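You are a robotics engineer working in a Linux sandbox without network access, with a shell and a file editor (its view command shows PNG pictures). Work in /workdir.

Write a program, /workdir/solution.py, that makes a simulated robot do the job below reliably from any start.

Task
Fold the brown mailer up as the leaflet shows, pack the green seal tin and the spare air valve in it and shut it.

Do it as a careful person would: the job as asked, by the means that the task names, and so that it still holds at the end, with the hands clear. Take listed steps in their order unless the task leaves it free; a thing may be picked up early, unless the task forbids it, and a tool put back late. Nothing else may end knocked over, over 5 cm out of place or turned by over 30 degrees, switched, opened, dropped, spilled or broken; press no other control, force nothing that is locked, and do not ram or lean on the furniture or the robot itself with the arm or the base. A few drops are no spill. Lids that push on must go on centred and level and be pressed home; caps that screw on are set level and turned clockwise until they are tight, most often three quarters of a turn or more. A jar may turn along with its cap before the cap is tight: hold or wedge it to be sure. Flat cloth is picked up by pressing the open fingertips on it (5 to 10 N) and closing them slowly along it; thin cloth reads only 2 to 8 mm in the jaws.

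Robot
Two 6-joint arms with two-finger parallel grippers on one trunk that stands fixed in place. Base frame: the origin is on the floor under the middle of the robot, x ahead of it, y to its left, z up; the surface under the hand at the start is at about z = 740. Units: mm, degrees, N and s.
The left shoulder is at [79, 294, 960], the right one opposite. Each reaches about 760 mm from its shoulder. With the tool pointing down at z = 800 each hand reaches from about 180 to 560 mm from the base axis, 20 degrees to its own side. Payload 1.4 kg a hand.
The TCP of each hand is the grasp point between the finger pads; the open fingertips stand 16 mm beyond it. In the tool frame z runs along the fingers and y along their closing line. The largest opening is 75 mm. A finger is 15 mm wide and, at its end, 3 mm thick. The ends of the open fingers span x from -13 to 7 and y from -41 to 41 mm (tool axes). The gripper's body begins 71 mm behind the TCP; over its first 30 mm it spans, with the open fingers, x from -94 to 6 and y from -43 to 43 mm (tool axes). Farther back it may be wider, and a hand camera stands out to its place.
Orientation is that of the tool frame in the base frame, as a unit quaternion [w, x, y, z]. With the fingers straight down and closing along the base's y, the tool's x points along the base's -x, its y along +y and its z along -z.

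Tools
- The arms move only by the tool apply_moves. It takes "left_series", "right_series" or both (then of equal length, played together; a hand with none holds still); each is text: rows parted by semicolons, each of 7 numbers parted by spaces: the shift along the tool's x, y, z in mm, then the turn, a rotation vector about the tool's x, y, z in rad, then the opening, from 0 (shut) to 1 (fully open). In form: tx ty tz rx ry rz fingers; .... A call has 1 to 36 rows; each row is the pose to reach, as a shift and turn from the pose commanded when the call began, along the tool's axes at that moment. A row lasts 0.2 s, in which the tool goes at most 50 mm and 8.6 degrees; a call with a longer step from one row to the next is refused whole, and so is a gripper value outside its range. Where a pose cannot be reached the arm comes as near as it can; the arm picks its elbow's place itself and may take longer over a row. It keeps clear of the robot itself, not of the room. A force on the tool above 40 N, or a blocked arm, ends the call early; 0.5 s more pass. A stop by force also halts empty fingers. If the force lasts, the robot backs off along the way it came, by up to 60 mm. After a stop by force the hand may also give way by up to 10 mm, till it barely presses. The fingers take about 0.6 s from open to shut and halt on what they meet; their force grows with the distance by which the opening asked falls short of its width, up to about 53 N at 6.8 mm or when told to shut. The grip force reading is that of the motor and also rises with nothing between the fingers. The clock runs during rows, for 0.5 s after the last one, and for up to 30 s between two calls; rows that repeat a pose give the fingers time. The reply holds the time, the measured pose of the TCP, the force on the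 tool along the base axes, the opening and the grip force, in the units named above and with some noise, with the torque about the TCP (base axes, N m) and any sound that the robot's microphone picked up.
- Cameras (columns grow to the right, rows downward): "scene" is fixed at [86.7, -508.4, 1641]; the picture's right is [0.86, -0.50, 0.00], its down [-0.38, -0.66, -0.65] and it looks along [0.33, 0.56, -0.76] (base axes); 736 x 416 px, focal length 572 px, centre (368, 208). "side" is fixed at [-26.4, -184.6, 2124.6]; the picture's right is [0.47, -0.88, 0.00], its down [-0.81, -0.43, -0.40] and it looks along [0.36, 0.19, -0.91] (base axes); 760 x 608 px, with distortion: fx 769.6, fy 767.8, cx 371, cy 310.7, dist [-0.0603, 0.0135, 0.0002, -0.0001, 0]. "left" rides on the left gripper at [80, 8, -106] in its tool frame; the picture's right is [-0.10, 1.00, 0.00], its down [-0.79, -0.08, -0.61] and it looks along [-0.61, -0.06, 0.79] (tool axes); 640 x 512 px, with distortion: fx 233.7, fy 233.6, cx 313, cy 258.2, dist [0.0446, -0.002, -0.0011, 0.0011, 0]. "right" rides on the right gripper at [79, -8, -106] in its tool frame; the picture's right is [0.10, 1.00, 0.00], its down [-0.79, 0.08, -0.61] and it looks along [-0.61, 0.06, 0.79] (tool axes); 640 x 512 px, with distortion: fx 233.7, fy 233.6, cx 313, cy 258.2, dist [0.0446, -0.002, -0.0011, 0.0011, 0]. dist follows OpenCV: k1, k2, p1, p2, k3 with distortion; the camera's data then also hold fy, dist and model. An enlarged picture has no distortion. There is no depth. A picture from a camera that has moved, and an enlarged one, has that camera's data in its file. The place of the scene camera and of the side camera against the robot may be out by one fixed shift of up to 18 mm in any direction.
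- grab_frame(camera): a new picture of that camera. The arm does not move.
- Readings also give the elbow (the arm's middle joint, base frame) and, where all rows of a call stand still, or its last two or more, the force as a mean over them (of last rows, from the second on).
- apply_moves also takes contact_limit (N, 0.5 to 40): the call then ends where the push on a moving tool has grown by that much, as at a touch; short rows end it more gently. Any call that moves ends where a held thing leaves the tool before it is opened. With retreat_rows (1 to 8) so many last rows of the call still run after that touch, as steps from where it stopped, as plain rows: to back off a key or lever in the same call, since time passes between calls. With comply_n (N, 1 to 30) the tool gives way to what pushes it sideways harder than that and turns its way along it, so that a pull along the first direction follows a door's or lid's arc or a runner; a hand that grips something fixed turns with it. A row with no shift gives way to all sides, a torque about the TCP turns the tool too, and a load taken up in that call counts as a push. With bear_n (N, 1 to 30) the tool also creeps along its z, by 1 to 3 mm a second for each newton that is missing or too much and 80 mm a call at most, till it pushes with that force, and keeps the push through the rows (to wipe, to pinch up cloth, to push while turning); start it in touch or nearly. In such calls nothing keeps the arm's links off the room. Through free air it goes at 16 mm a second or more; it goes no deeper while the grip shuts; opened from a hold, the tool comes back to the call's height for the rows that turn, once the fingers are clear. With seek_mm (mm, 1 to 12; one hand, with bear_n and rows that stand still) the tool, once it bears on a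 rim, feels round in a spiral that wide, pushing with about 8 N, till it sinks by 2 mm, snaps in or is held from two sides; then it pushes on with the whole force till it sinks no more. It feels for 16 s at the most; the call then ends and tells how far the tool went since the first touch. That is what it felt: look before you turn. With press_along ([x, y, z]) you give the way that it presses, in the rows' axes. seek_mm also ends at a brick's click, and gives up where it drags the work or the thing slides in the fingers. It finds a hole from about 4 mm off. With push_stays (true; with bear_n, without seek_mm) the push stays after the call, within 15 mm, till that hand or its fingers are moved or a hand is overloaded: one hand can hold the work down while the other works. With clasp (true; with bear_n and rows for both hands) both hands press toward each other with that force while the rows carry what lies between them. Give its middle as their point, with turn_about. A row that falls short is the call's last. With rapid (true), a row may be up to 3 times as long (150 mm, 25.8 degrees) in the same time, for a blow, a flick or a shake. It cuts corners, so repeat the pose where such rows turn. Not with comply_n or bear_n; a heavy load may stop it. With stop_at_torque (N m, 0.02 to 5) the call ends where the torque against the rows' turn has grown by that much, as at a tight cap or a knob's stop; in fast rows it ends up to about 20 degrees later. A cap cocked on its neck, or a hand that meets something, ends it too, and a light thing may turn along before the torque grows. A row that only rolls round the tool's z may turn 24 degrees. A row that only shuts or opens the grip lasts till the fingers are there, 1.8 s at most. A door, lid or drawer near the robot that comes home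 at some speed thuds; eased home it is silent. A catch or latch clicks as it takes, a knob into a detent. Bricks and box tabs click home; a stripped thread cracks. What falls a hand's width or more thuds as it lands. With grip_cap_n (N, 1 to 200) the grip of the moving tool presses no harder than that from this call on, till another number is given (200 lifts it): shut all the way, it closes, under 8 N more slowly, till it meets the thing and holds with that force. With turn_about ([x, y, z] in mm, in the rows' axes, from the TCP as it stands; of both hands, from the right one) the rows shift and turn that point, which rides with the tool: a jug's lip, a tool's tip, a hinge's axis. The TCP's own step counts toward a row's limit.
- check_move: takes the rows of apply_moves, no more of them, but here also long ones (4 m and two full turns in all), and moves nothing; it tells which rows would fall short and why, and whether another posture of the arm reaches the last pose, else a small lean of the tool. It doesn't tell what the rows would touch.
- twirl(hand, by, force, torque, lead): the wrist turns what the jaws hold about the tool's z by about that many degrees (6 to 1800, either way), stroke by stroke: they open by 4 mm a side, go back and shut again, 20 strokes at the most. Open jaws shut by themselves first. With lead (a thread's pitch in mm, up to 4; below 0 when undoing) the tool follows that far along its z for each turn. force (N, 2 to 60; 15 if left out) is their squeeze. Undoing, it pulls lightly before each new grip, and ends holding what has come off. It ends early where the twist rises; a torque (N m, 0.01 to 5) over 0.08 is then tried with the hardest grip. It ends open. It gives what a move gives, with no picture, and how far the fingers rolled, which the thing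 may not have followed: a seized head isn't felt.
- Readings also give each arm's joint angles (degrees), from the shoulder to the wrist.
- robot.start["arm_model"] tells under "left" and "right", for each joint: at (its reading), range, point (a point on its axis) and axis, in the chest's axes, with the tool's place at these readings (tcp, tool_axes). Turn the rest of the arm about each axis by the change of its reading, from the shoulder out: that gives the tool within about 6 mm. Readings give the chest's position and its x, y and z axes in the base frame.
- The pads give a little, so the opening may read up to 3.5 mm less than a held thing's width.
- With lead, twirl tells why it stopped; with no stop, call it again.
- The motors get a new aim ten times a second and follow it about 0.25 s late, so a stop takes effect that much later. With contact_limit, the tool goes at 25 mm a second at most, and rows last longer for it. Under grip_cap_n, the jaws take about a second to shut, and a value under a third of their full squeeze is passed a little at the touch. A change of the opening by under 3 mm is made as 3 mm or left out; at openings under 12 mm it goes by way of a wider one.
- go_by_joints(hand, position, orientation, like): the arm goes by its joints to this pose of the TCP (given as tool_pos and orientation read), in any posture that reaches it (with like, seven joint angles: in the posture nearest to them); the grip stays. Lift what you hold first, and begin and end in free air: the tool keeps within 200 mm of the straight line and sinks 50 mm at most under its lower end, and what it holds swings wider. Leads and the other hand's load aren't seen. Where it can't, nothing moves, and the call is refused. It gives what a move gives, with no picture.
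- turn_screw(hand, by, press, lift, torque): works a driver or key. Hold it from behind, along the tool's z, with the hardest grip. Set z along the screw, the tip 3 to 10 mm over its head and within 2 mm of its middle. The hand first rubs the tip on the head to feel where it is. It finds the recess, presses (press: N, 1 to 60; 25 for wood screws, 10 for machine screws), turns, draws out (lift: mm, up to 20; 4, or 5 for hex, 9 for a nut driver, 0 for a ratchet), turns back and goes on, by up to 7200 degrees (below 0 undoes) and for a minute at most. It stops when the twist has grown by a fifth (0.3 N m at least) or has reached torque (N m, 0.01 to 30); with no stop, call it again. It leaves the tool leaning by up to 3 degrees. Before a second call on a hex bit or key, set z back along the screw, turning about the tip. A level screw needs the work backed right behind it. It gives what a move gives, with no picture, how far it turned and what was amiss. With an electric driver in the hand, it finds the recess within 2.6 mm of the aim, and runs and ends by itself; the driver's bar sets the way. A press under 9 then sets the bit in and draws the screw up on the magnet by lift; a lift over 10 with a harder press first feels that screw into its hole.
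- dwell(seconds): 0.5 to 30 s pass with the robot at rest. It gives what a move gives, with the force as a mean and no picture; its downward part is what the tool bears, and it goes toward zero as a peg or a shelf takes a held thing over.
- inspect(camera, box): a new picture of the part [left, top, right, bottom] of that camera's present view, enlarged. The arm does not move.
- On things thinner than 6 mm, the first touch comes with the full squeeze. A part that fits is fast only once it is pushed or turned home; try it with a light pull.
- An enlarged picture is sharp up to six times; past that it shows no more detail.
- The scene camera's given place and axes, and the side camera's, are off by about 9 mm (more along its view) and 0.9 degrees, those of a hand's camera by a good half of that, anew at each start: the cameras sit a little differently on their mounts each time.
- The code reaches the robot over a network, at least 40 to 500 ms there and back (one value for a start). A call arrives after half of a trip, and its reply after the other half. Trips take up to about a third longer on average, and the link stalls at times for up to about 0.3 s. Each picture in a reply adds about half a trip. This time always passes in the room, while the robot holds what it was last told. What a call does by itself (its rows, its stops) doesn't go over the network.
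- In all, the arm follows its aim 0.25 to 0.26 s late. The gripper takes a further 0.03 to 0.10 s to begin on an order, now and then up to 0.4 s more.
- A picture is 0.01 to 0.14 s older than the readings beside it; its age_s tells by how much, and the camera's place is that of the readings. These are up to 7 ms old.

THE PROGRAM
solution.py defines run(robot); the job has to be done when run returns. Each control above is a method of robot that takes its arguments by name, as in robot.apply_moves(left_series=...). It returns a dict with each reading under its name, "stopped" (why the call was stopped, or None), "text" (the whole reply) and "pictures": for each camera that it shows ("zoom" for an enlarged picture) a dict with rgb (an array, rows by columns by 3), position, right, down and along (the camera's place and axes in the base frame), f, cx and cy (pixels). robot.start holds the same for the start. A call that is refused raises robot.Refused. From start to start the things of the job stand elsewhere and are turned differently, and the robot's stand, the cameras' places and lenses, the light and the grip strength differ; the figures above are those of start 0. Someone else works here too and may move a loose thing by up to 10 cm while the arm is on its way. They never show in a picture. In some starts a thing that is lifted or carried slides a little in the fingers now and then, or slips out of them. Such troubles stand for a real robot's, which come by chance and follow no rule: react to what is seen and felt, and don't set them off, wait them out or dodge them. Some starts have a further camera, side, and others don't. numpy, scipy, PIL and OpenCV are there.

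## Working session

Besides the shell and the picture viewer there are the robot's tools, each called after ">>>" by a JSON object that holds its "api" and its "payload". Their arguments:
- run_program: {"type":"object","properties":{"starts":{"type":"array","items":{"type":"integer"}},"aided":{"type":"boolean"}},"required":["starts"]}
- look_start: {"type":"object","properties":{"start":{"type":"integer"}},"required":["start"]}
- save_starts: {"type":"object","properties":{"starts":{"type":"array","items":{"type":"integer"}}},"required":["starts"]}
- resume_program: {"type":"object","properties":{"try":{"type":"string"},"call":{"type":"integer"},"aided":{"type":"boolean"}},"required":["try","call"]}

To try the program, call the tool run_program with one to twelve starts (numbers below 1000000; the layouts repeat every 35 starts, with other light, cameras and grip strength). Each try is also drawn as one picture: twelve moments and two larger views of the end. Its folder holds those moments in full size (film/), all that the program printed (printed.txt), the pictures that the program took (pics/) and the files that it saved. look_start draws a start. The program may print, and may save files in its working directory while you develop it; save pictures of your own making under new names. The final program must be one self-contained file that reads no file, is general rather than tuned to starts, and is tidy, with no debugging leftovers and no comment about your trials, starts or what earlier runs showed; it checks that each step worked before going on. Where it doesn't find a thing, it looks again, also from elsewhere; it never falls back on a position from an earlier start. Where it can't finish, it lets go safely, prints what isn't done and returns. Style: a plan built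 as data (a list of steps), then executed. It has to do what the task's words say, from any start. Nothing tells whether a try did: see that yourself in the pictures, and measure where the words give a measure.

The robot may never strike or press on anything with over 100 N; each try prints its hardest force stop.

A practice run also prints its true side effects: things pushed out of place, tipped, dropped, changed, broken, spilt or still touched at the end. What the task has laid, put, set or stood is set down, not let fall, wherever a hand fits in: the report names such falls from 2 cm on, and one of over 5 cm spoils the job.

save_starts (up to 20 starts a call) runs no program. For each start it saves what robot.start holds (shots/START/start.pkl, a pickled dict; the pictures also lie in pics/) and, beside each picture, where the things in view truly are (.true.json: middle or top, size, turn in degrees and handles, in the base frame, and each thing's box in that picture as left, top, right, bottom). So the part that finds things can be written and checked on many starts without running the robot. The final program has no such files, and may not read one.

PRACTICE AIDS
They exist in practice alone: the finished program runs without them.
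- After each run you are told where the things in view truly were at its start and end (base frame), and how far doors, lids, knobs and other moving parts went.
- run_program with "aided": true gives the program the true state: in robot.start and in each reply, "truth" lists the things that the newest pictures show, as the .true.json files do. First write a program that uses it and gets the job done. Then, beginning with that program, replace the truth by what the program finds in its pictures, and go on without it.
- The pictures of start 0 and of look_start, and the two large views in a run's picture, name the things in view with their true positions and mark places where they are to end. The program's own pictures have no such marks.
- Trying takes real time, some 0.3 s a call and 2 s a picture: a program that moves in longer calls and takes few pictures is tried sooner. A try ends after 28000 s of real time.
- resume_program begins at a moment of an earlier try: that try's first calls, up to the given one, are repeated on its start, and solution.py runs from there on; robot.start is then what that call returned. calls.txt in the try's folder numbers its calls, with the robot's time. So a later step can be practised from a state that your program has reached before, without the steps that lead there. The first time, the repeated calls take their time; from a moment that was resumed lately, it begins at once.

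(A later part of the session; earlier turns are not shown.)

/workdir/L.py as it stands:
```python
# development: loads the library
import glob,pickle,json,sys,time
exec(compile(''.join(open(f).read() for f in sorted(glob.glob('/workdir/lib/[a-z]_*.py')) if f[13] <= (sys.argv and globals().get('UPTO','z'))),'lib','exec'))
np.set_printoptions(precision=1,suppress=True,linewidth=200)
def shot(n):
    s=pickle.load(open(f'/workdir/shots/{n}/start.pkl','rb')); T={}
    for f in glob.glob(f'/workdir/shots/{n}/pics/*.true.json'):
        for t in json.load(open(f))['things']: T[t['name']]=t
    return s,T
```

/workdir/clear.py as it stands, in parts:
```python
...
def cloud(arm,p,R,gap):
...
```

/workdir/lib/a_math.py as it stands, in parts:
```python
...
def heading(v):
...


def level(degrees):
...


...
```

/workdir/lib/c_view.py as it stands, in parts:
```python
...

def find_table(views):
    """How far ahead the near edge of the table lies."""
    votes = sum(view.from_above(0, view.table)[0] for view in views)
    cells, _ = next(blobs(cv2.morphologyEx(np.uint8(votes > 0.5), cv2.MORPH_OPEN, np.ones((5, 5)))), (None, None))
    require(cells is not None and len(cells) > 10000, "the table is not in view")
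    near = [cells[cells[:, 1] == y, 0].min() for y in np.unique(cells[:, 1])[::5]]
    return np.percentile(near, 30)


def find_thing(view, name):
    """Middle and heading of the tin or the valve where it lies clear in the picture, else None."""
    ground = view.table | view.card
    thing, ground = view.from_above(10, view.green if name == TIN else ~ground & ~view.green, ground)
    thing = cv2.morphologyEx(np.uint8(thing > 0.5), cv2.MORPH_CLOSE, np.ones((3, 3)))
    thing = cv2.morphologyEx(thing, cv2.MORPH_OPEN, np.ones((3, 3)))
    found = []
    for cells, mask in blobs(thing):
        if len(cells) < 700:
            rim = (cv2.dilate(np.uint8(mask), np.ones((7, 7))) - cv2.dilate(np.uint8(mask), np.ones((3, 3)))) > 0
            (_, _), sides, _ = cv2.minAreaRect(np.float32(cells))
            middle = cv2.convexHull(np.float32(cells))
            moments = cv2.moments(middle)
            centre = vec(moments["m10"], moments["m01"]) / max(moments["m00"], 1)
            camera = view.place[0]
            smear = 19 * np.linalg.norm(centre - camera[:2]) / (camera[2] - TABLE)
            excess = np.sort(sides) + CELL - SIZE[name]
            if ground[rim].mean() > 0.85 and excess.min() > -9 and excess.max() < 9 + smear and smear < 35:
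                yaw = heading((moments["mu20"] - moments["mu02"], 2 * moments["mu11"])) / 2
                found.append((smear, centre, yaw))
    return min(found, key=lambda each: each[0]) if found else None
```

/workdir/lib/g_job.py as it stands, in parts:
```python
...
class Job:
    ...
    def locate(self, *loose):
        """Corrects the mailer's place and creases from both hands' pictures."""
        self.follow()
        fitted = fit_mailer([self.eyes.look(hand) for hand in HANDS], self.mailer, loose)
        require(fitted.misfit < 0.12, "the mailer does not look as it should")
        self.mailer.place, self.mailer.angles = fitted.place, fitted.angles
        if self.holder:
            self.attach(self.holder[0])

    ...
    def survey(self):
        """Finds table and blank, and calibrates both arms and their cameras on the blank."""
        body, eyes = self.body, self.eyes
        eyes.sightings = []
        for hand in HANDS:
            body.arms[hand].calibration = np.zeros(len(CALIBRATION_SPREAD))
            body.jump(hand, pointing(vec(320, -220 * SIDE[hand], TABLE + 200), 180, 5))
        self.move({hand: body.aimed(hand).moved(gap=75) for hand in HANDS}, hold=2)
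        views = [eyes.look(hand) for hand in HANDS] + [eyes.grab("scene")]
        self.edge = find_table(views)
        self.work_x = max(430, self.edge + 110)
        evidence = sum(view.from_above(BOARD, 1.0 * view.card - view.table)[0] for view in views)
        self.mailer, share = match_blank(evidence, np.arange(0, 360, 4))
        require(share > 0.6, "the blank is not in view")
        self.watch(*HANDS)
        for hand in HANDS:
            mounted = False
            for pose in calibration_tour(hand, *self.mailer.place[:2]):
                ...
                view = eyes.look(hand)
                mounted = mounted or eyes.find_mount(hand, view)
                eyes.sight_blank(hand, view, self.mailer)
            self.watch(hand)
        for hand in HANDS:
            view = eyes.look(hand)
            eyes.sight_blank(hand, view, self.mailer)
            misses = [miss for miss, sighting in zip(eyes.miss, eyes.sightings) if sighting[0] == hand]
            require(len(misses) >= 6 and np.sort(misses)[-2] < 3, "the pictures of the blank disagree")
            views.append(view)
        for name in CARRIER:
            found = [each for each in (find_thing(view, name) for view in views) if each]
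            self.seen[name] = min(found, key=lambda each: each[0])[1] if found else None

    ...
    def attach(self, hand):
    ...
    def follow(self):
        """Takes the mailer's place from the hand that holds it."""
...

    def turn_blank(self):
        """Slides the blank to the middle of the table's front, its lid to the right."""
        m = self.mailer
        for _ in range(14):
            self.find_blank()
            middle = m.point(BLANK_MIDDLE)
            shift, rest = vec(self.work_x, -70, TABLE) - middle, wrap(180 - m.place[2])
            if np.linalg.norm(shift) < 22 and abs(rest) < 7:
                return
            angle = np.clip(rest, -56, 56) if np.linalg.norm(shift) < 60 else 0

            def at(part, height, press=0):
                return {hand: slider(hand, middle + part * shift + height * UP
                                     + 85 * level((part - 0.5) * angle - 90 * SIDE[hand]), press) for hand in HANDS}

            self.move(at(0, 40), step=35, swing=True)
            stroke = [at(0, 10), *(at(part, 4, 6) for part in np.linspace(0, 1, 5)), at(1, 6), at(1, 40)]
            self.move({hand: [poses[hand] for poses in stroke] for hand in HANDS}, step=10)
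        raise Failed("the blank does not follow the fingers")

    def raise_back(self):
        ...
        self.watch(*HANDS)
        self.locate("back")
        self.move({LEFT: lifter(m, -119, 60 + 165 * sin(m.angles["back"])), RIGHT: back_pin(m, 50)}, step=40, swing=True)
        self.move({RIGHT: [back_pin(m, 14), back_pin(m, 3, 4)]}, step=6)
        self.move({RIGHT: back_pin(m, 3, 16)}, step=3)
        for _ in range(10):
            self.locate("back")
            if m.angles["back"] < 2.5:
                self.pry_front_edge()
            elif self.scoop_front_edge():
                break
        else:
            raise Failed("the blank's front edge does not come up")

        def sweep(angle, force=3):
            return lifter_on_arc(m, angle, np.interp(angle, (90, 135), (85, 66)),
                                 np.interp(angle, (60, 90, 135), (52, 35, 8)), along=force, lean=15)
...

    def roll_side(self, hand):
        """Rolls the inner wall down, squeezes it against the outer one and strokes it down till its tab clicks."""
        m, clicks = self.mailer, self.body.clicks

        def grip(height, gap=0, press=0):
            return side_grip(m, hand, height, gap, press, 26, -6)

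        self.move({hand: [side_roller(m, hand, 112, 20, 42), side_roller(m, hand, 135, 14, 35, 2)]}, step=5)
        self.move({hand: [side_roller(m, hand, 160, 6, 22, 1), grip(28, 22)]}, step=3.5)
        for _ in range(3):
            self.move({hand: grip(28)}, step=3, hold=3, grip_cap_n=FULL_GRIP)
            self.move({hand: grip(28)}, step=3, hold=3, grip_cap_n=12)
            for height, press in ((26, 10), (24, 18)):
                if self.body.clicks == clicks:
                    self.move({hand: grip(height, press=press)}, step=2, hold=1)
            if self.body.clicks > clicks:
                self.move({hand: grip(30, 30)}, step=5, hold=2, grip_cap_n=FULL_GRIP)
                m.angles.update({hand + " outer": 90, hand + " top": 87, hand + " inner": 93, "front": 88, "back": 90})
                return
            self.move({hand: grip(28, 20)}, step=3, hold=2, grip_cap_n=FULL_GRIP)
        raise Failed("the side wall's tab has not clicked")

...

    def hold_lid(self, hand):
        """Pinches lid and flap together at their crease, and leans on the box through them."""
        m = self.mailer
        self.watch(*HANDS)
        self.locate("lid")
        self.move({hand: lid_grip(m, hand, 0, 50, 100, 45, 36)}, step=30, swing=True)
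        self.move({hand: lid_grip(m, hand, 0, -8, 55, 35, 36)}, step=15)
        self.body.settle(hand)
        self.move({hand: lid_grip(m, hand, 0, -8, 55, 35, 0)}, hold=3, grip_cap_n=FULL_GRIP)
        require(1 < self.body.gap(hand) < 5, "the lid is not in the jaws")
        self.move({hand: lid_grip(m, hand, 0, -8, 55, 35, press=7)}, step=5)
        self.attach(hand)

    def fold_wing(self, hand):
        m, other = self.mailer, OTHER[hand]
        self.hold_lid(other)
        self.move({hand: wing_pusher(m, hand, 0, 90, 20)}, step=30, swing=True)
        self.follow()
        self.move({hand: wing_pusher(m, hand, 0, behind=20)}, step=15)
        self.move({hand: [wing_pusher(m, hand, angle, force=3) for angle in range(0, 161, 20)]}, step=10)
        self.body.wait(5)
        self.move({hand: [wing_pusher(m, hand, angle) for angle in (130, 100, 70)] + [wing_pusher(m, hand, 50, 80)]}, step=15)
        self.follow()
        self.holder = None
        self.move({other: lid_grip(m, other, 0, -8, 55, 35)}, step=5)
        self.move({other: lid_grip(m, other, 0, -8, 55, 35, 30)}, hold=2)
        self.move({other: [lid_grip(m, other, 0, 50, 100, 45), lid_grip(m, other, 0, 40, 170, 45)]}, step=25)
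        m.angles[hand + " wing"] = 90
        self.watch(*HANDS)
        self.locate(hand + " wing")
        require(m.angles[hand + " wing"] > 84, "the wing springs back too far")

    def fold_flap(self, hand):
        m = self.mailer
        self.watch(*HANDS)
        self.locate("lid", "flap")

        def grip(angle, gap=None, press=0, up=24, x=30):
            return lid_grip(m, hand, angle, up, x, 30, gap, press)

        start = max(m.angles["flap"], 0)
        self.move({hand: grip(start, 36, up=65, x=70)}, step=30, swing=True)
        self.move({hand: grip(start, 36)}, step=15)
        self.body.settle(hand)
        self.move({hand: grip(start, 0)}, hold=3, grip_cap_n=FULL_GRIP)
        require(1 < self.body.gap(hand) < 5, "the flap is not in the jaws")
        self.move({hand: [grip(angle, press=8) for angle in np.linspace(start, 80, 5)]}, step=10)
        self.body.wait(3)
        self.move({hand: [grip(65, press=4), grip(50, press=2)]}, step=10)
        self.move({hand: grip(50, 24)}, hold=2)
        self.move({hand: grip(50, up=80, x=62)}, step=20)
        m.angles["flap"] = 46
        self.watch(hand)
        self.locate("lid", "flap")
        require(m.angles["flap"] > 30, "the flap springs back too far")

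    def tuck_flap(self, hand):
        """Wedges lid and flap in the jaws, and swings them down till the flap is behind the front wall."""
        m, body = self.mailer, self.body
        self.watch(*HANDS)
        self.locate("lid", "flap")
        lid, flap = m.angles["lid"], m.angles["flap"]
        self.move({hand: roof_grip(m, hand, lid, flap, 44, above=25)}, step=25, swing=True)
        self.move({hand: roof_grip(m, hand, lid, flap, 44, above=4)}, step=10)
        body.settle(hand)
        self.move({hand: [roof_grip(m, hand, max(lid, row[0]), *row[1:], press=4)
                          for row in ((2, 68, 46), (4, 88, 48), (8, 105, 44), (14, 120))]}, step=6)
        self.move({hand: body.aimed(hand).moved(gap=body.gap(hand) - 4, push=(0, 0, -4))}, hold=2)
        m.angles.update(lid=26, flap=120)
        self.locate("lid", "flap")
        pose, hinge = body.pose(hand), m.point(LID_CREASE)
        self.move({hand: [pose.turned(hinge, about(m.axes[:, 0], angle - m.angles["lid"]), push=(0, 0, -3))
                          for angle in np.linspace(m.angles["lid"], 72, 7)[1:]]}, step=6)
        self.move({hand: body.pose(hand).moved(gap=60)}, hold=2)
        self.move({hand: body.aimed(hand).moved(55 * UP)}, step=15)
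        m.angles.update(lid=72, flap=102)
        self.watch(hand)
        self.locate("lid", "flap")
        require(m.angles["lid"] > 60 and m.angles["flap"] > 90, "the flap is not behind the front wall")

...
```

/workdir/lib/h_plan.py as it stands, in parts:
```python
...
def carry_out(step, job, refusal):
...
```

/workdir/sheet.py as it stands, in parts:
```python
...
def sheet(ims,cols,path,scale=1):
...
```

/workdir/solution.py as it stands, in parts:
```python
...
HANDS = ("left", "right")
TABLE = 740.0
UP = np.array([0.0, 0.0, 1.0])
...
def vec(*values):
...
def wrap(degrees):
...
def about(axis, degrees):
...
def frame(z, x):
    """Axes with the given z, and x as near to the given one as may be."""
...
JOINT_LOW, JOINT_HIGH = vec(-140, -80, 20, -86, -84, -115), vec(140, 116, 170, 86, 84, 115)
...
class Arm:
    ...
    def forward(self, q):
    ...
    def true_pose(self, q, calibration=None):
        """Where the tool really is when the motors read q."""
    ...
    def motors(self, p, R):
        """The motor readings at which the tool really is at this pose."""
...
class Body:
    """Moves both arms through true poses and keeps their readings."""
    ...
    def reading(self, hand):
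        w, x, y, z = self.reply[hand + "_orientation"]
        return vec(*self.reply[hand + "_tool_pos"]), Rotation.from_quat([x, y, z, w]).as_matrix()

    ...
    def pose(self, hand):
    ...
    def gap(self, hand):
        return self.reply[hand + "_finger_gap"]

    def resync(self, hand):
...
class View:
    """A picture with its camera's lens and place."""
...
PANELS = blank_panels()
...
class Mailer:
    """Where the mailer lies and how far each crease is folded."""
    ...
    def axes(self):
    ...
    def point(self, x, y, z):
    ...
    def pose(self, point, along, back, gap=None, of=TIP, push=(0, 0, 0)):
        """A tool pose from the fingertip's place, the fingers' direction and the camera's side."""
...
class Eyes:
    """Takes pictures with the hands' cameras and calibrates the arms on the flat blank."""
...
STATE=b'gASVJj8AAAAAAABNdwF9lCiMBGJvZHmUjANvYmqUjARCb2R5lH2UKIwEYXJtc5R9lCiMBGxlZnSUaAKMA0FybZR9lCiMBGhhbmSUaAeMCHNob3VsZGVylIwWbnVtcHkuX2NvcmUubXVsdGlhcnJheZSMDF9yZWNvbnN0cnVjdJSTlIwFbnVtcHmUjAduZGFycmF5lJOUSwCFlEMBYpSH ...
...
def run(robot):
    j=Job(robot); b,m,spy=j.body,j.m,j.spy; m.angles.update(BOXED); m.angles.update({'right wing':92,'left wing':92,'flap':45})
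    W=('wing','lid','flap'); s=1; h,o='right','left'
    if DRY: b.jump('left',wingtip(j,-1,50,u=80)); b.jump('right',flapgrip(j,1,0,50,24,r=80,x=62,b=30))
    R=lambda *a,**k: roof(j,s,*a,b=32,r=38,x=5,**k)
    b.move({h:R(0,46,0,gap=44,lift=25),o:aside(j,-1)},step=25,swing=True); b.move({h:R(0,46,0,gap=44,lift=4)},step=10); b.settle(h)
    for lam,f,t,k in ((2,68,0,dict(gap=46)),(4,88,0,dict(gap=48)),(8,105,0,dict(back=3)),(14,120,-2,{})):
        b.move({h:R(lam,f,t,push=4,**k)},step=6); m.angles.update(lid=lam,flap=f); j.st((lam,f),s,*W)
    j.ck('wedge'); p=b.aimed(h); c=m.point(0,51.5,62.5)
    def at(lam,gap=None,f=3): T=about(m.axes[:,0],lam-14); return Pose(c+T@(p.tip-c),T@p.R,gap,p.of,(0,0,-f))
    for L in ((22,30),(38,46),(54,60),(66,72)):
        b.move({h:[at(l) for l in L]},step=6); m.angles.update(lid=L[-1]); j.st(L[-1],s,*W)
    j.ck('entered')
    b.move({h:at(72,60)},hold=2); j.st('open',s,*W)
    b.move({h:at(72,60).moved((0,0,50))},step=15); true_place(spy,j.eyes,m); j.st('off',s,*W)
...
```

```bash
cd /workdir; ls runs | tail -5; ls runs/071_start17 runs/071_start17/*/ | head -60; cat runs/071_start17/printed.txt | head -30; python3 - <<'E'
import json,glob
f=sorted(glob.glob('shots/17/pics/*true.json'))
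print(f)
d=json.load(open(f[0]))
print(json.dumps(d)[:3500])
E
```

```text
067_start17
068_start17
069_start17
070_start17
071_start17
runs/071_start17:
calls.txt
ck_entered.pkl
ck_wedge.pkl
film
film.png
pics
printed.txt
solution.py

runs/071_start17/film/:
00_527s.png
01_527s.png
02_558s.png
03_558s.png
04_558s.png
05_591s.png
06_591s.png
07_625s.png
08_625s.png
09_625s.png
10_642s.png
11_642s.png

runs/071_start17/pics/:
436_left.json
436_left.png
445_right.json
445_right.png
446_left.json
446_left.png
448_right.json
448_right.png
449_left.json
449_left.png
451_right.json
451_right.png
452_left.json
452_left.png
454_right.json
454_right.png
455_left.json
455_left.png
457_right.json
457_right.png
458_left.json
458_left.png
460_right.json
460_right.png
461_left.json
461_left.png
463_right.json
463_right.png
464_left.json
464_left.png
466_right.json
466_right.png
467_left.json
467_left.png
469_right.json
(2, 68) [  8.9  31.3 169.7] [9. 2. 5.] 45.0 RW=92 lid=8 flap=63 [450.0, -58.0, 741.0] -94.
(4, 88) [  9.7  22.4 155.2] [7. 2. 6.] 48.0 RW=92 lid=13 flap=82 [450.0, -58.0, 741.0] -94.
(8, 105) [ 10.1  14.3 141.4] [6. 2. 6.] 42.2 RW=92 lid=17 flap=103 [450.0, -58.0, 741.0] -94.
(14, 120) [  9.6   3.  125.1] [-6. -2.  6.] 36.6 RW=92 lid=27 flap=116 [451.0, -58.0, 741.0] -94.
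CHECKPOINT wedge call 393
30 [ 11.4 -14.5 111. ] [4. 2. 3.] 36.8 RW=92 lid=40 flap=110 [456.0, -58.0, 741.0] -94.
46 [ 12.1 -23.6  92.5] [3. 2. 0.] 36.8 RW=92 lid=55 flap=107 [459.0, -58.0, 741.0] -94.
60 [ 11.2 -28.9  73.4] [-0.  0.  5.] 36.8 RW=92 lid=70 flap=104 [459.0, -58.0, 741.0] -94.
72 [  5.7 -26.   66.2] [-2.  0.  9.] 36.0 RW=92 lid=75 flap=102 [465.0, -57.0, 741.0] -94.
CHECKPOINT entered call 405
open [  4.5 -20.3  75.9] [-3.  0.  8.] 59.8 RW=92 lid=74 flap=102 [466.0, -57.0, 741.0] -94.
   place [463. -58. -94.] was [450. -58. -94.] 
off [  6.  -34.8 122.3] [ 1. -0. -4.] 60.2 RW=92 lid=74 flap=102 [463.0, -58.0, 741.0] -94.
press [  6. -41.  55.] [-3. -3. 28.] 0.0 RW=92 lid=92 flap=88 [463.0, -58.0, 741.0] -94.
end [  1.7 -26.9 128.4] [ 0.  0. -4.] 0.0 RW=92 lid=92 flap=88 [463.0, -58.0, 741.0] -94.
end [192.1 -83.3 168.4] [5. 1. 1.] 0.0 RW=92 lid=92 flap=88 [463.0, -58.0, 741.0] -94.
['shots/17/pics/000_left.true.json', 'shots/17/pics/000_right.true.json', 'shots/17/pics/000_scene.true.json', 'shots/17/pics/000_side.true.json']
{"time_s": 0.0, "things": [{"name": "brown mailer", "centre": [478.0, 32.0, 741.0], "size": [186.0, 103.0, 3.0], "yaw": -171.0, "tilt": 0, "foot_top_z": [740.0, 743.0], "box": [181, 178, 287, 285]}, {"name": "green seal tin", "centre": [373.0, 213.0, 748.0], "size": [53.0, 53.0, 17.0], "yaw": -3.0, "tilt": 0, "foot_top_z": [740.0, 757.0], "box": [336, 150, 379, 195]}, {"name": "brown mailer inside", "top": [479.0, 28.0, 743.0], "size": [142.0, 76.0], "yaw": -171.0}, {"name": "spare air valve", "centre": [382.0, -257.0, 749.0], "size": [68.0, 33.0, 19.0], "yaw": 108.0, "tilt": 0, "foot_top_z": [740.0, 759.0], "box": [-17, 165, 40, 206]}, {"name": "brown mailer right front ear", "centre": [355.0, 95.0, 741.0], "handles": [[339.0, 89.0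, 741.0]], "moves": "turns", "axis": [-0.15, 0.99, 0.0], "pivot": [377.0, 100.0, 741.0], "now": -0.0, "shut_open": [90.0, 0.0], "box": [240, 135, 292, 182]}, {"name": "brown mailer right lid wing", "centre": [400.0, -144.0, 741.0], "handles": [[380.0, -157.0, 741.0]], "moves": "turns", "axis": [-0.15, 0.99, 0.0], "pivot": [422.0, -139.0, 741.0], "now": 0.0, "shut_open": [90.0, 0.0], "box": [72, 175, 146, 217]}, {"name": "brown mailer right back ear", "centre": [379.0, -64.0, 741.0], "handles": [[362.0, -63.0, 741.0]], "moves": "turns", "axis": [-0.15, 0.99, 0.0], "pivot": [402.0, -63.0, 741.0], "now": 0.0, "shut_open": [90.0, 0.0], "box": [132, 159, 180, 202]}, {"name": "brown mailer front wall", "centre": [466.0, 113.0, 741.0], "moves": "turns", "axis": [0.99, 0.15, 0.0], "pivot": [470.0, 83.0, 741.0], "now": 0.0, "shut_open": [90.0, 0.0], "box": [250, 172, 318, 279]}, {"name": "brown mailer right inner wall", "centre": [290.0, 3.0, 741.0], "handles": [[267.0, 0.0, 741.0]], "moves": "turns", "axis": [-0.15, 0.99, 0.0], "pivot": [319.0, 8.0, 741.0], "now": -0.0, "shut_open": [90.0, 0.0], "box": [119, 52, 227, 140]}, {"name": "brown mailer right wall top", "centre": [322.0, 8.0, 741.0], "moves": "turns", "axis": [-0.15, 0.99, 0.0], "pivot": [326.0, 9.0, 741.0], "now": -0.0, "shut_open": [90.0, 0.0], "box": [153, 120, 229, 146]}, {"name": "brown mailer right outer wall", "centre": [356.0, 13.0, 741.0], "moves": "turns", "axis": [-0.15, 0.99, 0.0], "pivot": [386.0, 18.0, 741.0], "now": -0.0, "shut_open": [90.0, 0.0], "box": [152, 125, 250, 193]}, {"name": "brown mailer lid", "centre": [503.0, -128.0, 741.0], "moves": "turns", "axis": [-0.99, -0.15, 0.0], "pivot": [495.0, -79.0, 741.0], "now": -0.0, "shut_open": [90.0, 0.0], "box": [86, 205, 200, 295]}, {"name": "brown mailer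 back wall", "centre": [491.0, -49.0, 741.0], "moves": "turns", "axis": [-0.99, -0.15, 0.0], "pivot": [486.0, -19.0, 741.0], "now": -0.0, "shut_open": [90.0, 0.0], "box": [143, 193, 224, 291]}, {"name": "brown mailer tuck flap", "centre": [515.0, -204.0, 741.0], "handles": [[517.0, -223.0, 741.0]], "moves": "turns", "axis": [-0.99, -0.15, 0.0], "pivot": [510.0, -177.0, 741.0], "now": -0.0, "shut_open": [90.0, 0.0], "box": [64, 219, 151, 295]}, {"name": "brown mailer left front ear", "centre": [577.0, 129.0, 741.0], "handles": [[594.0, 128.0, 741.0]], "moves": "turns", "axis": [0.15, -0.99, 0.0], "pivot": [554.0, 128.0, 741.0], "now": -0.0, "shut_open": [90.0, 0.0], "box": [288, 275, 319, 297]}, {"name": "brown mailer left outer wall", "centre": [601.0, 51.0, 741.0], "moves": "turns", "axis": [0.15, -0.99, 0.0], "pivot": [570.0, 47.0, 741.0], "now": -0.0, "shut_open": [90.0, 0.0], "box": [258, 281, 295, 308]}]}
```

```bash
cd /workdir; cat > lib/dev.py <<'E'


# ---------------------------------------------------------------- development only
import pickle, base64, inspect, time, traceback
np.set_printoptions(precision=1, suppress=True, linewidth=200)
TN = {'front wall': 'front', 'back wall': 'back', 'tuck flap': 'flap', 'green seal tin': 'tin', 'spare air valve': 'valve'}
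def short(n):
    n = n.replace('brown mailer ', '')
    return TN.get(n, n.replace(' wall top', ' top').replace(' lid wing', ' wing').replace(' wall', ''))
def abbr(n): return ''.join(w[0] for w in n.split()).upper() if ' ' in n else n
class Spy:
    """wraps the robot: counts calls, keeps the truth, says when rows fall short"""
    def __init__(s, robot, calls=0):
        s.r = robot; s.start = robot.start; s.Refused = robot.Refused; s.truth = {}; s.when = {}; s.calls = calls; s.clock = 0; s.keep(robot.start)
    def keep(s, r):
        for t in r.get('truth') or []: s.truth[short(t['name'])] = t; s.when[short(t['name'])] = s.calls
        s.clock = r.get('clock', s.clock)
        return r
    def __getattr__(s, name):
        def call(**kw):
            s.calls += 1
            r = s.keep(getattr(s.r, name)(**kw))
            if r.get('stopped'): log('   STOP', caller(), r['stopped'][:110])
            if name == 'apply_moves' and 'short' in r['text']: log('   SHORT', caller(), [l for l in r['text'].split('\n') if 'short' in l][0][:160])
            for l in r.get('text', '').split('\n'):
                if 'heard' in l.lower(): log('   HEAR', caller(), l[:100])
            return r
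        return call
    def fresh(s, n): return s.when.get(n, -99) >= s.calls - 2
    def angles(s): return {n: t['now'] for n, t in s.truth.items() if n in PANELS and s.fresh(n)}
    def place(s, tipped):
        if tipped:
            t = s.truth['back']; yaw = heading(t['axis']); return vec(*(vec(*t['pivot']) - 51.5 * level(yaw + 90))[:2], yaw)
        t = s.truth['brown mailer']; return vec(*t['centre'][:2], t['yaw'])
SPY = None; LOG = []; RECORDS = []
def log(*a):
    LOG.append(f'{SPY.calls:4d} {SPY.clock:4.0f} ' + ' '.join(str(x) for x in a)); open('log.txt', 'w').write('\n'.join(LOG) + '\n')
def caller():
    f = inspect.currentframe().f_back
    while f:
        if isinstance(f.f_locals.get('self'), Job) and f.f_code.co_name not in ('locate', 'watch'): return f'{f.f_code.co_name}:{f.f_lineno}'
        f = f.f_back
_rows = Body.rows
def rows_checked(self, paths, step, swing):
    rows = _rows(self, paths, step, swing)
    for h, row in rows.items():
        Q = np.array([q for q, *_ in row]); sl = np.minimum(Q - JOINT_LOW, JOINT_HIGH - Q)
        if sl.min() < 0: log('   LIMIT', caller(), h, 'joint', sl.min(0).argmin() + 1, Q[sl.min(1).argmin()])
    return rows
Body.rows = rows_checked
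_look = Eyes.look
def look_noted(self, hand):
    v = _look(self, hand); v.call, v.hand = SPY.calls, hand; SPY.views = getattr(SPY, '__dict__').get('views', [])[-3:] + [v]; return v
Eyes.look = look_noted
_fit = fit_mailer
def fit_mailer(views, guess, loose, *more):
    rec = dict(where=caller(), views=[(v.call, v.hand, v.place, v.q) for v in views], guess=flat(guess), loose=loose, more=more, holder=JOB.holder)
    import copy; rec = copy.deepcopy(rec); RECORDS.append(rec); t0 = time.process_time()
    if SPY.truth: rec.update(place=SPY.place(guess.tipped), angles=SPY.angles(), tilt=SPY.truth['brown mailer']['tilt'], z=SPY.truth['brown mailer']['centre'][2])
    pickle.dump(RECORDS, open('locates.pkl', 'wb'))
    try: m = _fit(views, guess, loose, *more)
    except Failed as e:
        if not (SPY.truth and CRUTCH): raise
        log('   FITFAIL', e); m = Mailer(guess.place, guess.angles, guess.tipped); m.misfit = 9
    if not SPY.truth:
        log(' loc', rec['where'], m.place, ' '.join(f'{abbr(n)}={m.angles[n]:.0f}' for n in loose), f'mis {m.misfit:.2f}'); return m
    d = m.place - rec['place']; d[2] = wrap(d[2]); A = rec['angles']
    bad = np.linalg.norm(d[:2]) > 8 or abs(d[2]) > 4 or any(abs(m.angles[n] - A[n]) > 8 for n in loose if n in A) or m.misfit > 0.12
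    log(' loc', rec['where'], rec['place'].round().astype(int), 'err', d, ' '.join(f'{abbr(n)}={a:.0f}' + (f'({m.angles[n] - a:+.0f})' if n in loose or abs(m.angles[n] - a) > 8 else '') for n, a in A.items() if n in loose or abs(a) > 3),
        f'tilt {rec["tilt"]}' if rec['tilt'] > 2 and not guess.tipped else '', f'mis {m.misfit:.2f} {time.process_time() - t0:.1f}s', 'BAD' if bad else '')
    if CRUTCH and bad or CRUTCH > 1:
        m.place = rec['place'].copy(); m.angles.update(A); m.misfit = 0
    return m
_find = Job.find
def find_noted(self, name):
    r = _find(self, name)
    if name in SPY.truth: t = SPY.truth[name]; log(' find', name, t['centre'][:2], 'err', r[0] - t['centre'][:2], f"{wrap(2 * (r[1] - t['yaw'])) / 2:.0f}" if name == VALVE else '')
    else: log(' find', name, r[0], round(r[1]))
    return r
Job.find = find_noted
def flat(o):
    if isinstance(o, (Job, Body, Arm, Eyes, Mailer, Pose)): return ('obj', type(o).__name__, {k: flat(v) for k, v in o.__dict__.items() if k not in ('robot', 'move') and not (k == 'body' and isinstance(o, Eyes))})
    if isinstance(o, dict): return {k: flat(v) for k, v in o.items() if k not in ('pictures', 'truth')}
    return o
def unflat(o):
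    if isinstance(o, tuple) and len(o) == 3 and isinstance(o[0], str) and o[0] == 'obj':
        c = globals()[o[1]]; x = c.__new__(c); x.__dict__.update({k: unflat(v) for k, v in o[2].items()}); return x
    if isinstance(o, dict): return {k: unflat(v) for k, v in o.items()}
    return o
def checkpoint(name):
    pickle.dump((SPY.calls, flat(JOB)), open(f'ck_{name}.pkl', 'wb'))
def begin(robot):
    global SPY, JOB
    if STATE:
        calls, state = pickle.loads(base64.b64decode(STATE)); SPY = Spy(robot, calls); JOB = unflat(state)
        for o, fresh in ((JOB, Job(SPY)),):
            for k, v in fresh.__dict__.items(): o.__dict__.setdefault(k, v)
            for h in HANDS:
                for k, v in fresh.body.arms[h].__dict__.items(): o.body.arms[h].__dict__.setdefault(k, v)
            for k, v in fresh.body.__dict__.items(): o.body.__dict__.setdefault(k, v)
        JOB.body.robot = SPY; JOB.eyes.body = JOB.body; JOB.move = JOB.body.move
    else:
        SPY = Spy(robot); JOB = Job(SPY)
    return JOB
_print = print
def print(*a):
    _print(*a); log('PRINT', *a)
def run(robot):
    job = begin(robot)
    for number, step in list(enumerate(PLAN))[FIRST:LAST]:
        checkpoint(number); log(f'== {number} {step.name}')
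        try: ok = carry_out(step, job, robot.Refused)
        except Exception: print(traceback.format_exc()[-700:]); return
        if not ok: print('NOT DONE', number, step.name); return
        if number == 0: log(' miss', job.eyes.miss, 'edge', job.edge, 'blank', job.mailer.place, SPY.place(False) if SPY.truth else '', job.seen)
    checkpoint(min(LAST, len(PLAN))); print('DONE', f'{SPY.clock:.0f}s')
E
cat > mk.py <<'E'
# usage: mk.py [final] [first=N last=N crutch=N ck=RUNNO extra=file]
import sys,base64,glob,pickle
o=dict(a.split('=') if '=' in a else (a,1) for a in sys.argv[1:])
src=''.join(open(f).read() for f in sorted(glob.glob('/workdir/lib/[a-z]_*.py')))
if 'final' not in o:
    src+=open('/workdir/lib/dev.py').read()
    first=o.get('first','0'); state=None
    if 'ck' in o:
        f=glob.glob(f"/workdir/runs/{o['ck']}*/ck_{o.get('name',first)}.pkl")[0]; raw=open(f,'rb').read(); state=base64.b64encode(raw); print('resume',f.split('/')[-2],'call',pickle.loads(raw)[0])
    src+=f"FIRST,LAST,CRUTCH={first},{o.get('last',99)},{o.get('crutch',0)}\nSTATE={state!r}\n"
    if 'extra' in o: src+=open(o['extra']).read()
open('/workdir/solution.py','w').write(src); compile(src,'solution.py','exec')
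E
cat > dry.py <<'E'
# development: plays the plan kinematically and reports tight clearances.  usage: dry.py first last layouts...
from L import *
import inspect
from clear import *
first,last=int(sys.argv[1]),int(sys.argv[2])
SRC=''.join(open(f).read() for f in sorted(glob.glob('/workdir/lib/[a-z]_*.py'))).split('\n')
def require(c,t): pass
def panel_cloud(name):
    o=np.array(PANELS[name][3],np.float32); g=np.stack(np.meshgrid(np.arange(o[:,0].min(),o[:,0].max()+.1,3),np.arange(o[:,1].min(),o[:,1].max()+.1,3)),-1).reshape(-1,2)
    g=g[[cv2.pointPolygonTest(o,(float(a),float(b)),False)>=0 for a,b in g]]; g=np.r_[g,o,RIMS[name][0,:,:2]]
    return np.c_[g,np.zeros(len(g))]
TREE={n:cKDTree(panel_cloud(n)) for n in PANELS}
def frames(m):
    F={None:(m.axes,m.point((0,0,1.5)))}; angles={**m.angles,'base':m.angles['back']*m.tipped}
    for name,(parent,hinge,axis,_) in PANELS.items():
        (R,p),hinge,fold=F[parent],vec(*hinge,0),about((*axis,0),angles[name]); F[name]=R@fold,p+R@(hinge-fold@hinge)
    return F
def panel_gap(P,only=None):
    best=(1e9,None,0)
    for name,(R,p) in frames(J.mailer).items():
        if name is None or (only and name not in only): continue
        d=TREE[name].query((P-p)@R,distance_upper_bound=30)[0]-1.5; i=d.argmin()
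        if d[i]<best[0]: best=(d[i],name,i)
    return best
def leaf_gap(P):
    if LEAF is None: return 1e9
    L=(P-LEAF['centre'])@about(UP,LEAF['yaw']); return np.linalg.norm(np.maximum(abs(L)-vec(*LEAF['size'])/2,0),axis=1).min()
def setreply(b,h):
    arm=b.arms[h]; p,R=arm.forward(arm.aim); x,y,z,w=Rotation.from_matrix(R).as_quat()
    b.reply[h+'_tool_pos']=p; b.reply[h+'_orientation']=[w,x,y,z]; b.reply[h+'_finger_gap']=75*arm.opening; b.reply['stopped']=None
def flatcloud(arm,q,opening):
    c=cloud(arm,*arm.true_pose(q),5*round(15*opening)); return np.concatenate(list(c.values())),np.concatenate([[k]*len(v) for k,v in c.items()])
def where():
    return [f for f in inspect.stack() if isinstance(f.frame.f_locals.get('self'),Job) and f.filename=='lib']
def play(self,sent,options):
    n=len(next(iter(sent.values()))); worst={}; M=J.mailer; fr=where(); fn=fr[0].function
    def note(k,v,lim,txt):
        if v<lim and v<worst.get(k,(1e9,))[0]: worst[k]=(v,txt)
    still={h:flatcloud(a,a.aim,a.opening) for h,a in self.arms.items() if h not in sent}
    for i in sorted(set(range(n-1,-1,-2))):
        C=dict(still)
        for h,row in sent.items():
            _,op,q,lead,push=row[i]; C[h]=P,K=flatcloud(self.arms[h],q,op)
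            sl=np.minimum(q-JOINT_LOW,JOINT_HIGH-q); note(h[0]+'J',sl.min(),3,f'J{sl.argmin()+1} row {i}/{n}')
            m=K!='finger'; j=P[m,2].argmin(); note(h[0]+'table',P[m,2][j]-TABLE,12,K[m][j]); note(h[0]+'tipz',P[~m,2].min()-TABLE,-3,'')
            low=(P[:,2]<930)&(K!='fore')
            if low.any(): note(h[0]+'trunk',P[low,0].min()-150,15,'')
            note(h[0]+'leaf',leaf_gap(P),25,'')
            if M is None or (J.holder and J.holder[0]==h) or fn in ('carry',): continue
            if SWING[0]:
                d,name,j=panel_gap(P); note(h[0]+'swing',d,12,f'{K[j]}-{name} row {i}/{n}')
            elif i==n-1:
                d,name,j=panel_gap(P[m]); note(h[0]+'panel',d,6,f'{K[m][j]}-{name}')
            if M.angles['back']>45 and M.angles['lid']<10 and not M.tipped and fn not in ('hold_lid','fold_wing','fold_flap','tuck_flap'):
                d,name,j=panel_gap(P,('lid','flap','left wing','right wing')); note(h[0]+'lid',d,8,f'{K[j]}-{name} row {i}/{n}')
        d,j=cKDTree(C['left'][0]).query(C['right'][0],distance_upper_bound=60); k=d.argmin()
        if d[k]<60: note('hands',d[k],25,f"{C['left'][1][j[k]]}-{C['right'][1][k]} row {i}/{n}")
    for h,row in sent.items():
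        arm=self.arms[h]; arm.command,arm.opening,arm.aim,arm.lead,arm.push=row[-1]; setreply(self,h)
    ROWS[0]+=n+3; L=fr[0].frame.f_locals
    if fn=='turn_blank' and 'stroke' in SRC[fr[0].lineno-1]:
        mid=L['middle']+L['shift']; M.place[2]=wrap(M.place[2]+L['angle']); M.place[:2]=(mid-M.axes@BLANK_MIDDLE)[:2]
    if fn=='pry_front_edge': M.angles['back']=5
    if fn=='roll_side' and 'press' in L: self.clicks+=1
    if worst: print('  ',STEP[0],'<'.join(f'{f.function}:{f.lineno}' for f in fr[:2]),'; '.join(f'{k} {v:.0f} {t}' for k,(v,t) in worst.items()))
Body.play=play; _move=Body.move; SWING=[0]; STEP=[0]
def move(self,paths,step=25,swing=False,hold=0,**o): SWING[0]=swing; _move(self,paths,step,swing,hold,**o)
Body.move=move
def jump(self,h,pose):
    arm=self.arms[h]; arm.aim=arm.motors(pose.p,pose.R); setreply(self,h); self.resync(h)
Body.jump=jump; Body.wait=lambda s,t: ROWS.__setitem__(0,ROWS[0]+5*t)
class V:
    card=table=0
    def from_above(s,*a): return [0]
Eyes.look=Eyes.grab=lambda s,h:V(); Eyes.find_mount=Eyes.sight_blank=lambda *a:True; Eyes.miss=[]
def locate(self,*loose):
    self.follow()
    if self.holder: self.attach(self.holder[0])
Job.locate=locate
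def match_blank(e,y): return (J.mailer or Mailer([*T['brown mailer']['centre'][:2],T['brown mailer']['yaw']])),1
def find_table(v): return EDGE
ITEM={}
def find_thing(v,name):
    fr=where()[0]
    if fr.function=='find' and J.seen.get(name) is not None: ITEM[name]=J.seen[name],(ITEM[name][1] if np.linalg.norm(J.seen[name]-ITEM[name][0])<1 else 0)
    return (0,*ITEM[name])
class Fake: Refused=Failed
_np_sort=np.sort
for n in map(int,sys.argv[3:]):
    s,T=shot(n); Fake.start=s; ROWS=[0]; LEAF=T.get('leaflet'); EDGE=_edge=None
    exec(''.join(l+'\n' for l in SRC[[i for i,l in enumerate(SRC) if l.startswith('def find_table')][0]:[i for i,l in enumerate(SRC) if l.startswith('def find_thing')][0]]).replace('find_table','real_table'))
    EDGE=real_table([View(s['pictures'][c]) for c in ('scene','left','right')])
    for name,k in ((TIN,'green seal tin'),(VALVE,'spare air valve')): ITEM[name]=(vec(*T[k]['centre'][:2]),T[k]['yaw']) if k in T else (vec(400,-450),0)
    print('layout',n,'edge',EDGE,ITEM,LEAF and LEAF['centre'])
    J=Job(Fake); J.body.reply=dict(s); J.eyes.sightings=[]
    for i,st in enumerate(PLAN[:last]):
        STEP[0]=i
        if i<first: 
            import io,contextlib
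            with contextlib.redirect_stdout(io.StringIO()): st.action(J,*st.arguments)
        else: st.action(J,*st.arguments)
    print('   time',round(ROWS[0]*0.2))
E
sed -i 's/require(len(misses) >= 6 and np.sort(misses)\[-2\] < 3, /require(sum(miss < 3 for miss in misses) >= max(6, len(misses) - 1), /' lib/g_job.py
time python3 dry.py 0 99 17
```

```text
layout 17 edge 249.0 {'tin': (array([373., 213.]), -3.0), 'valve': (array([ 382., -257.]), 108.0)} NoneTraceback (most recent call last):
  File "/workdir/dry.py", line 101, in <module>
    else: st.action(J,*st.arguments)
          ~~~~~~~~~^^^^^^^^^^^^^^^^^
  File "lib", line 895, in survey
  File "lib", line 450, in find_table
cv2.error: OpenCV(4.12.0) :-1: error: (-5:Bad argument) in function 'morphologyEx'
> Overload resolution failed:
>  - src is not a numpy array, neither a scalar
>  - Expected Ptr<cv::UMat> for argument 'src'


real	0m0.740s
user	0m0.654s
sys	0m0.155s
```

```bash
cd /workdir; sed -i "s/^from L import \*/exec(open('\/workdir\/L.py').read())/" dry.py; python3 - <<'E'
s=open('/workdir/dry.py').read()
s=s.replace("from clear import *","from clear import cloud, cKDTree")
s=s.replace("def find_table(v): return EDGE","real_table=find_table\ndef find_table(v): return EDGE")
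s='\n'.join(l for l in s.split('\n') if not l.strip().startswith("exec(''.join(l+"))
open('/workdir/dry.py','w').write(s)
E
time python3 dry.py 0 99 0
```

```text
layout 0 edge 246.0 {'tin': (array([399., 383.]), 162.0), 'valve': (array([ 586., -223.]), 81.0)} [645.0, 404.0, 873.0]
   0 survey:904 lswing 4 finger-front row 7/14
   0 survey:904 rswing 1 finger-right outer row 7/14
   2 find:1023<clear:1104 lleaf 0 
   2 watch:863<clear:1115 lleaf 20 
   4 raise_back:1164 rtable 10 carriage
   4 raise_back:1165 rtable 10 carriage
   4 pry_front_edge:1194<raise_back:1169 ltipz -5 
   4 raise_back:1180 hands 22 finger-finger row 8/9
   5 raise_front:1230 rlid -1 j5-flap row 8/9; rpanel -1 j5-flap
   5 raise_front:1232 rlid -1 body-lid row 0/9
   6 fold_ears:1260 lleaf 0 ; lpanel 3 carriage-left wing; llid 3 carriage-left wing row 21/22
   6 fold_ears:1261 lleaf 0 ; llid 5 carriage-left wing row 1/8
   6 fold_ears:1263 hands 23 finger-carriage row 34/35
   7 fold_ears:1260 rpanel 4 body-right wing; rlid 4 body-right wing row 21/22
   7 fold_ears:1261 rlid 7 body-right wing row 1/8
   8 lock_first_side:1316 lswing 7 finger-front row 8/29; llid 8 carriage-left wing row 22/29
   8 lock_first_side:1318 lJ 1 J6 row 3/4
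   8 lock_first_side:1321 lJ 1 J6 row 0/5; llid 8 carriage-left wing row 4/5
   8 lock_first_side:1321 lJ 1 J6 row 2/3
   8 lock_first_side:1321 lJ 1 J6 row 1/4
   8 lock_first_side:1321 lJ 1 J6 row 1/4
   8 roll_side:1297<lock_first_side:1324 rlid -1 finger-right wing row 6/7; rpanel -0 carriage-lid
   8 roll_side:1299<lock_first_side:1324 rlid -1 finger-right wing row 1/4; rpanel -1 carriage-lid
   8 roll_side:1300<lock_first_side:1324 rlid -1 finger-right wing row 1/4; rpanel -1 carriage-lid
   8 roll_side:1303<lock_first_side:1324 rlid -1 carriage-right wing row 3/4; rpanel -1 carriage-right wing
   8 roll_side:1305<lock_first_side:1324 rlid -0 carriage-right wing row 1/4; rpanel -0 carriage-right wing
   8 lock_first_side:1326 lJ 1 J6 row 0/13; llid 1 carriage-left wing row 2/13
   9 raise_side:1284<lock_second_side:1334 llid 8 carriage-flap row 6/9
   9 roll_side:1297<lock_second_side:1335 llid -1 finger-lid row 6/7; lpanel -0 carriage-lid
   9 roll_side:1299<lock_second_side:1335 llid -1 carriage-lid row 1/4; lpanel -1 carriage-lid
   9 roll_side:1300<lock_second_side:1335 llid -1 carriage-lid row 1/4; lpanel -1 carriage-lid
   9 roll_side:1303<lock_second_side:1335 llid -1 finger-left wing row 3/4; lpanel -1 carriage-left wing
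   9 roll_side:1305<lock_second_side:1335 llid -1 finger-lid row 1/4; lpanel -0 carriage-left wing
   9 lock_second_side:1336 llid 3 finger-left wing row 0/5
   10 pack:1130 rpanel 1 carriage-flap; rlid 1 finger-flap row 1/2
   10 set_down:1091<pack:1132 rlid -1 finger-lid row 11/12; rpanel 1 carriage-lid
   10 set_down:1092<pack:1132 rlid -1 finger-lid row 0/3; rpanel 1 carriage-lid
   10 pack:1133 rlid 0 finger-lid row 0/9
   11 find:1023<pick:1060 lleaf 0 
   11 pick:1069<pack:1121 lleaf 5 
   11 pack:1130 lpanel 1 carriage-flap; llid 1 finger-flap row 1/2
   11 set_down:1091<pack:1132 llid -1 finger-lid row 9/12; lpanel 1 carriage-lid
   11 set_down:1092<pack:1132 llid -1 finger-lid row 0/3; lpanel 1 carriage-lid
   11 pack:1133 llid 0 finger-lid row 0/9
   12 hold_lid:1348<fold_wing:1357 lpanel 5 carriage-flap
   12 hold_lid:1350<fold_wing:1357 lpanel 5 carriage-flap
   12 hold_lid:1352<fold_wing:1357 lpanel 5 carriage-flap
   12 fold_wing:1361 rpanel -0 carriage-right wing
   12 fold_wing:1366 lpanel 5 carriage-flap
   12 fold_wing:1367 lpanel 5 carriage-flap
   13 hold_lid:1348<fold_wing:1357 rpanel 5 carriage-flap
   13 hold_lid:1350<fold_wing:1357 rpanel 5 carriage-flap
   13 hold_lid:1352<fold_wing:1357 rpanel 5 carriage-flap
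   13 fold_wing:1358 lleaf 0 
   13 fold_wing:1360 lleaf 0 
   13 fold_wing:1361 lleaf 0 ; lpanel -0 carriage-left wing
   13 fold_wing:1366 rpanel 5 carriage-flap
   13 fold_wing:1367 rpanel 5 carriage-flap
   15 tuck_flap:1407 rpanel -0 carriage-flap
   15 tuck_flap:1409 rpanel -1 carriage-flap
   time 525
real	0m12.669s
user	0m12.655s
sys	0m0.123s
```

```bash
cd /workdir; cat > t2.py <<'E'
from L import *
names=set()
for n in range(35):
    s,T=shot(n); L=T.get('leaflet'); names|={k for k in T if 'mailer' not in k}
    e=find_table([View(s['pictures'][c]) for c in ('scene','left','right')])
    if L:
        R=about(UP,L['yaw']); c=vec(*L['centre']); sz=vec(*L['size'])/2
        print(n,'edge',e,L['centre'],L['size'],L['yaw'],[ (c+R@(sz*vec(a,b,0)))[:2].round() for a in (-1,1) for b in (-1,1)],'tin',T['green seal tin']['centre'][:2])
    else: print(n,'edge',e,'tin',T['green seal tin']['centre'][:2])
print(names)
E
python3 t2.py | sed 's/array//g; s/\.0//g'; python3 - <<'E'
import cv2,glob
from sheet import sheet
ims=[cv2.imread(f'/workdir/shots/{n}/pics/000_scene.png')[...,::-1].copy() for n in (0,20,34,21)]
sheet(ims,2,'/workdir/v/s.png',0.9)
E
```

```text
0 edge 246 [645, 404, 873] [420, 193, 265] -76 [([501., 584.]), ([688., 631.]), ([602., 177.]), ([789., 224.])] tin [399, 383]
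1 edge 240 tin [416, 336]
2 edge 156 tin [331, 299]
3 edge 267 tin [506, 349]
4 edge 165 tin [402, 334]
5 edge 270 tin [387, 261]
6 edge 255 tin [461, 377]
7 edge 246 tin [393, 269]
8 edge 150 tin [231, 227]
9 edge 241.79999999999998 tin [407, 452]
10 edge 345 tin [496, 315]
11 edge 165.9 tin [268, 343]
12 edge 234 [642, 448, 873] [420, 193, 265] -87 [([535., 653.]), ([727., 663.]), ([557., 233.]), ([749., 243.])] tin [412, 335]
13 edge 204 tin [434, 250]
14 edge 178.5 tin [337, 240]
15 edge 264.6 tin [503, 329]
16 edge 243 tin [362, 218]
17 edge 249 tin [373, 213]
18 edge 192 tin [311, 140]
19 edge 204 tin [275, 237]
20 edge 181.2 [536, 449, 873] [420, 193, 265] -81 [([408., 641.]), ([598., 672.]), ([474., 226.]), ([664., 257.])] tin [316, 313]
21 edge 189 [626, 452, 873] [420, 193, 265] -84 [([508., 651.]), ([700., 671.]), ([552., 233.]), ([744., 253.])] tin [417, 387]
22 edge 294 tin [543, 441]
23 edge 165 tin [358, 433]
24 edge 204 tin [476, 313]
25 edge 345 tin [512, 458]
26 edge 243 tin [382, 186]
27 edge 189 tin [302, 305]
28 edge 201.6 tin [481, 292]
29 edge 297 tin [459, 358]
30 edge 258 tin [500, 421]
31 edge 252 tin [404, 312]
32 edge 312 tin [494, 482]
33 edge 231 tin [362, 298]
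34 edge 153 [588, 402, 873] [420, 193, 265] -90 [([492., 612.]), ([684., 612.]), ([492., 192.]), ([684., 192.])] tin [394, 297]
{'spare air valve', 'leaflet', 'green seal tin'}
```

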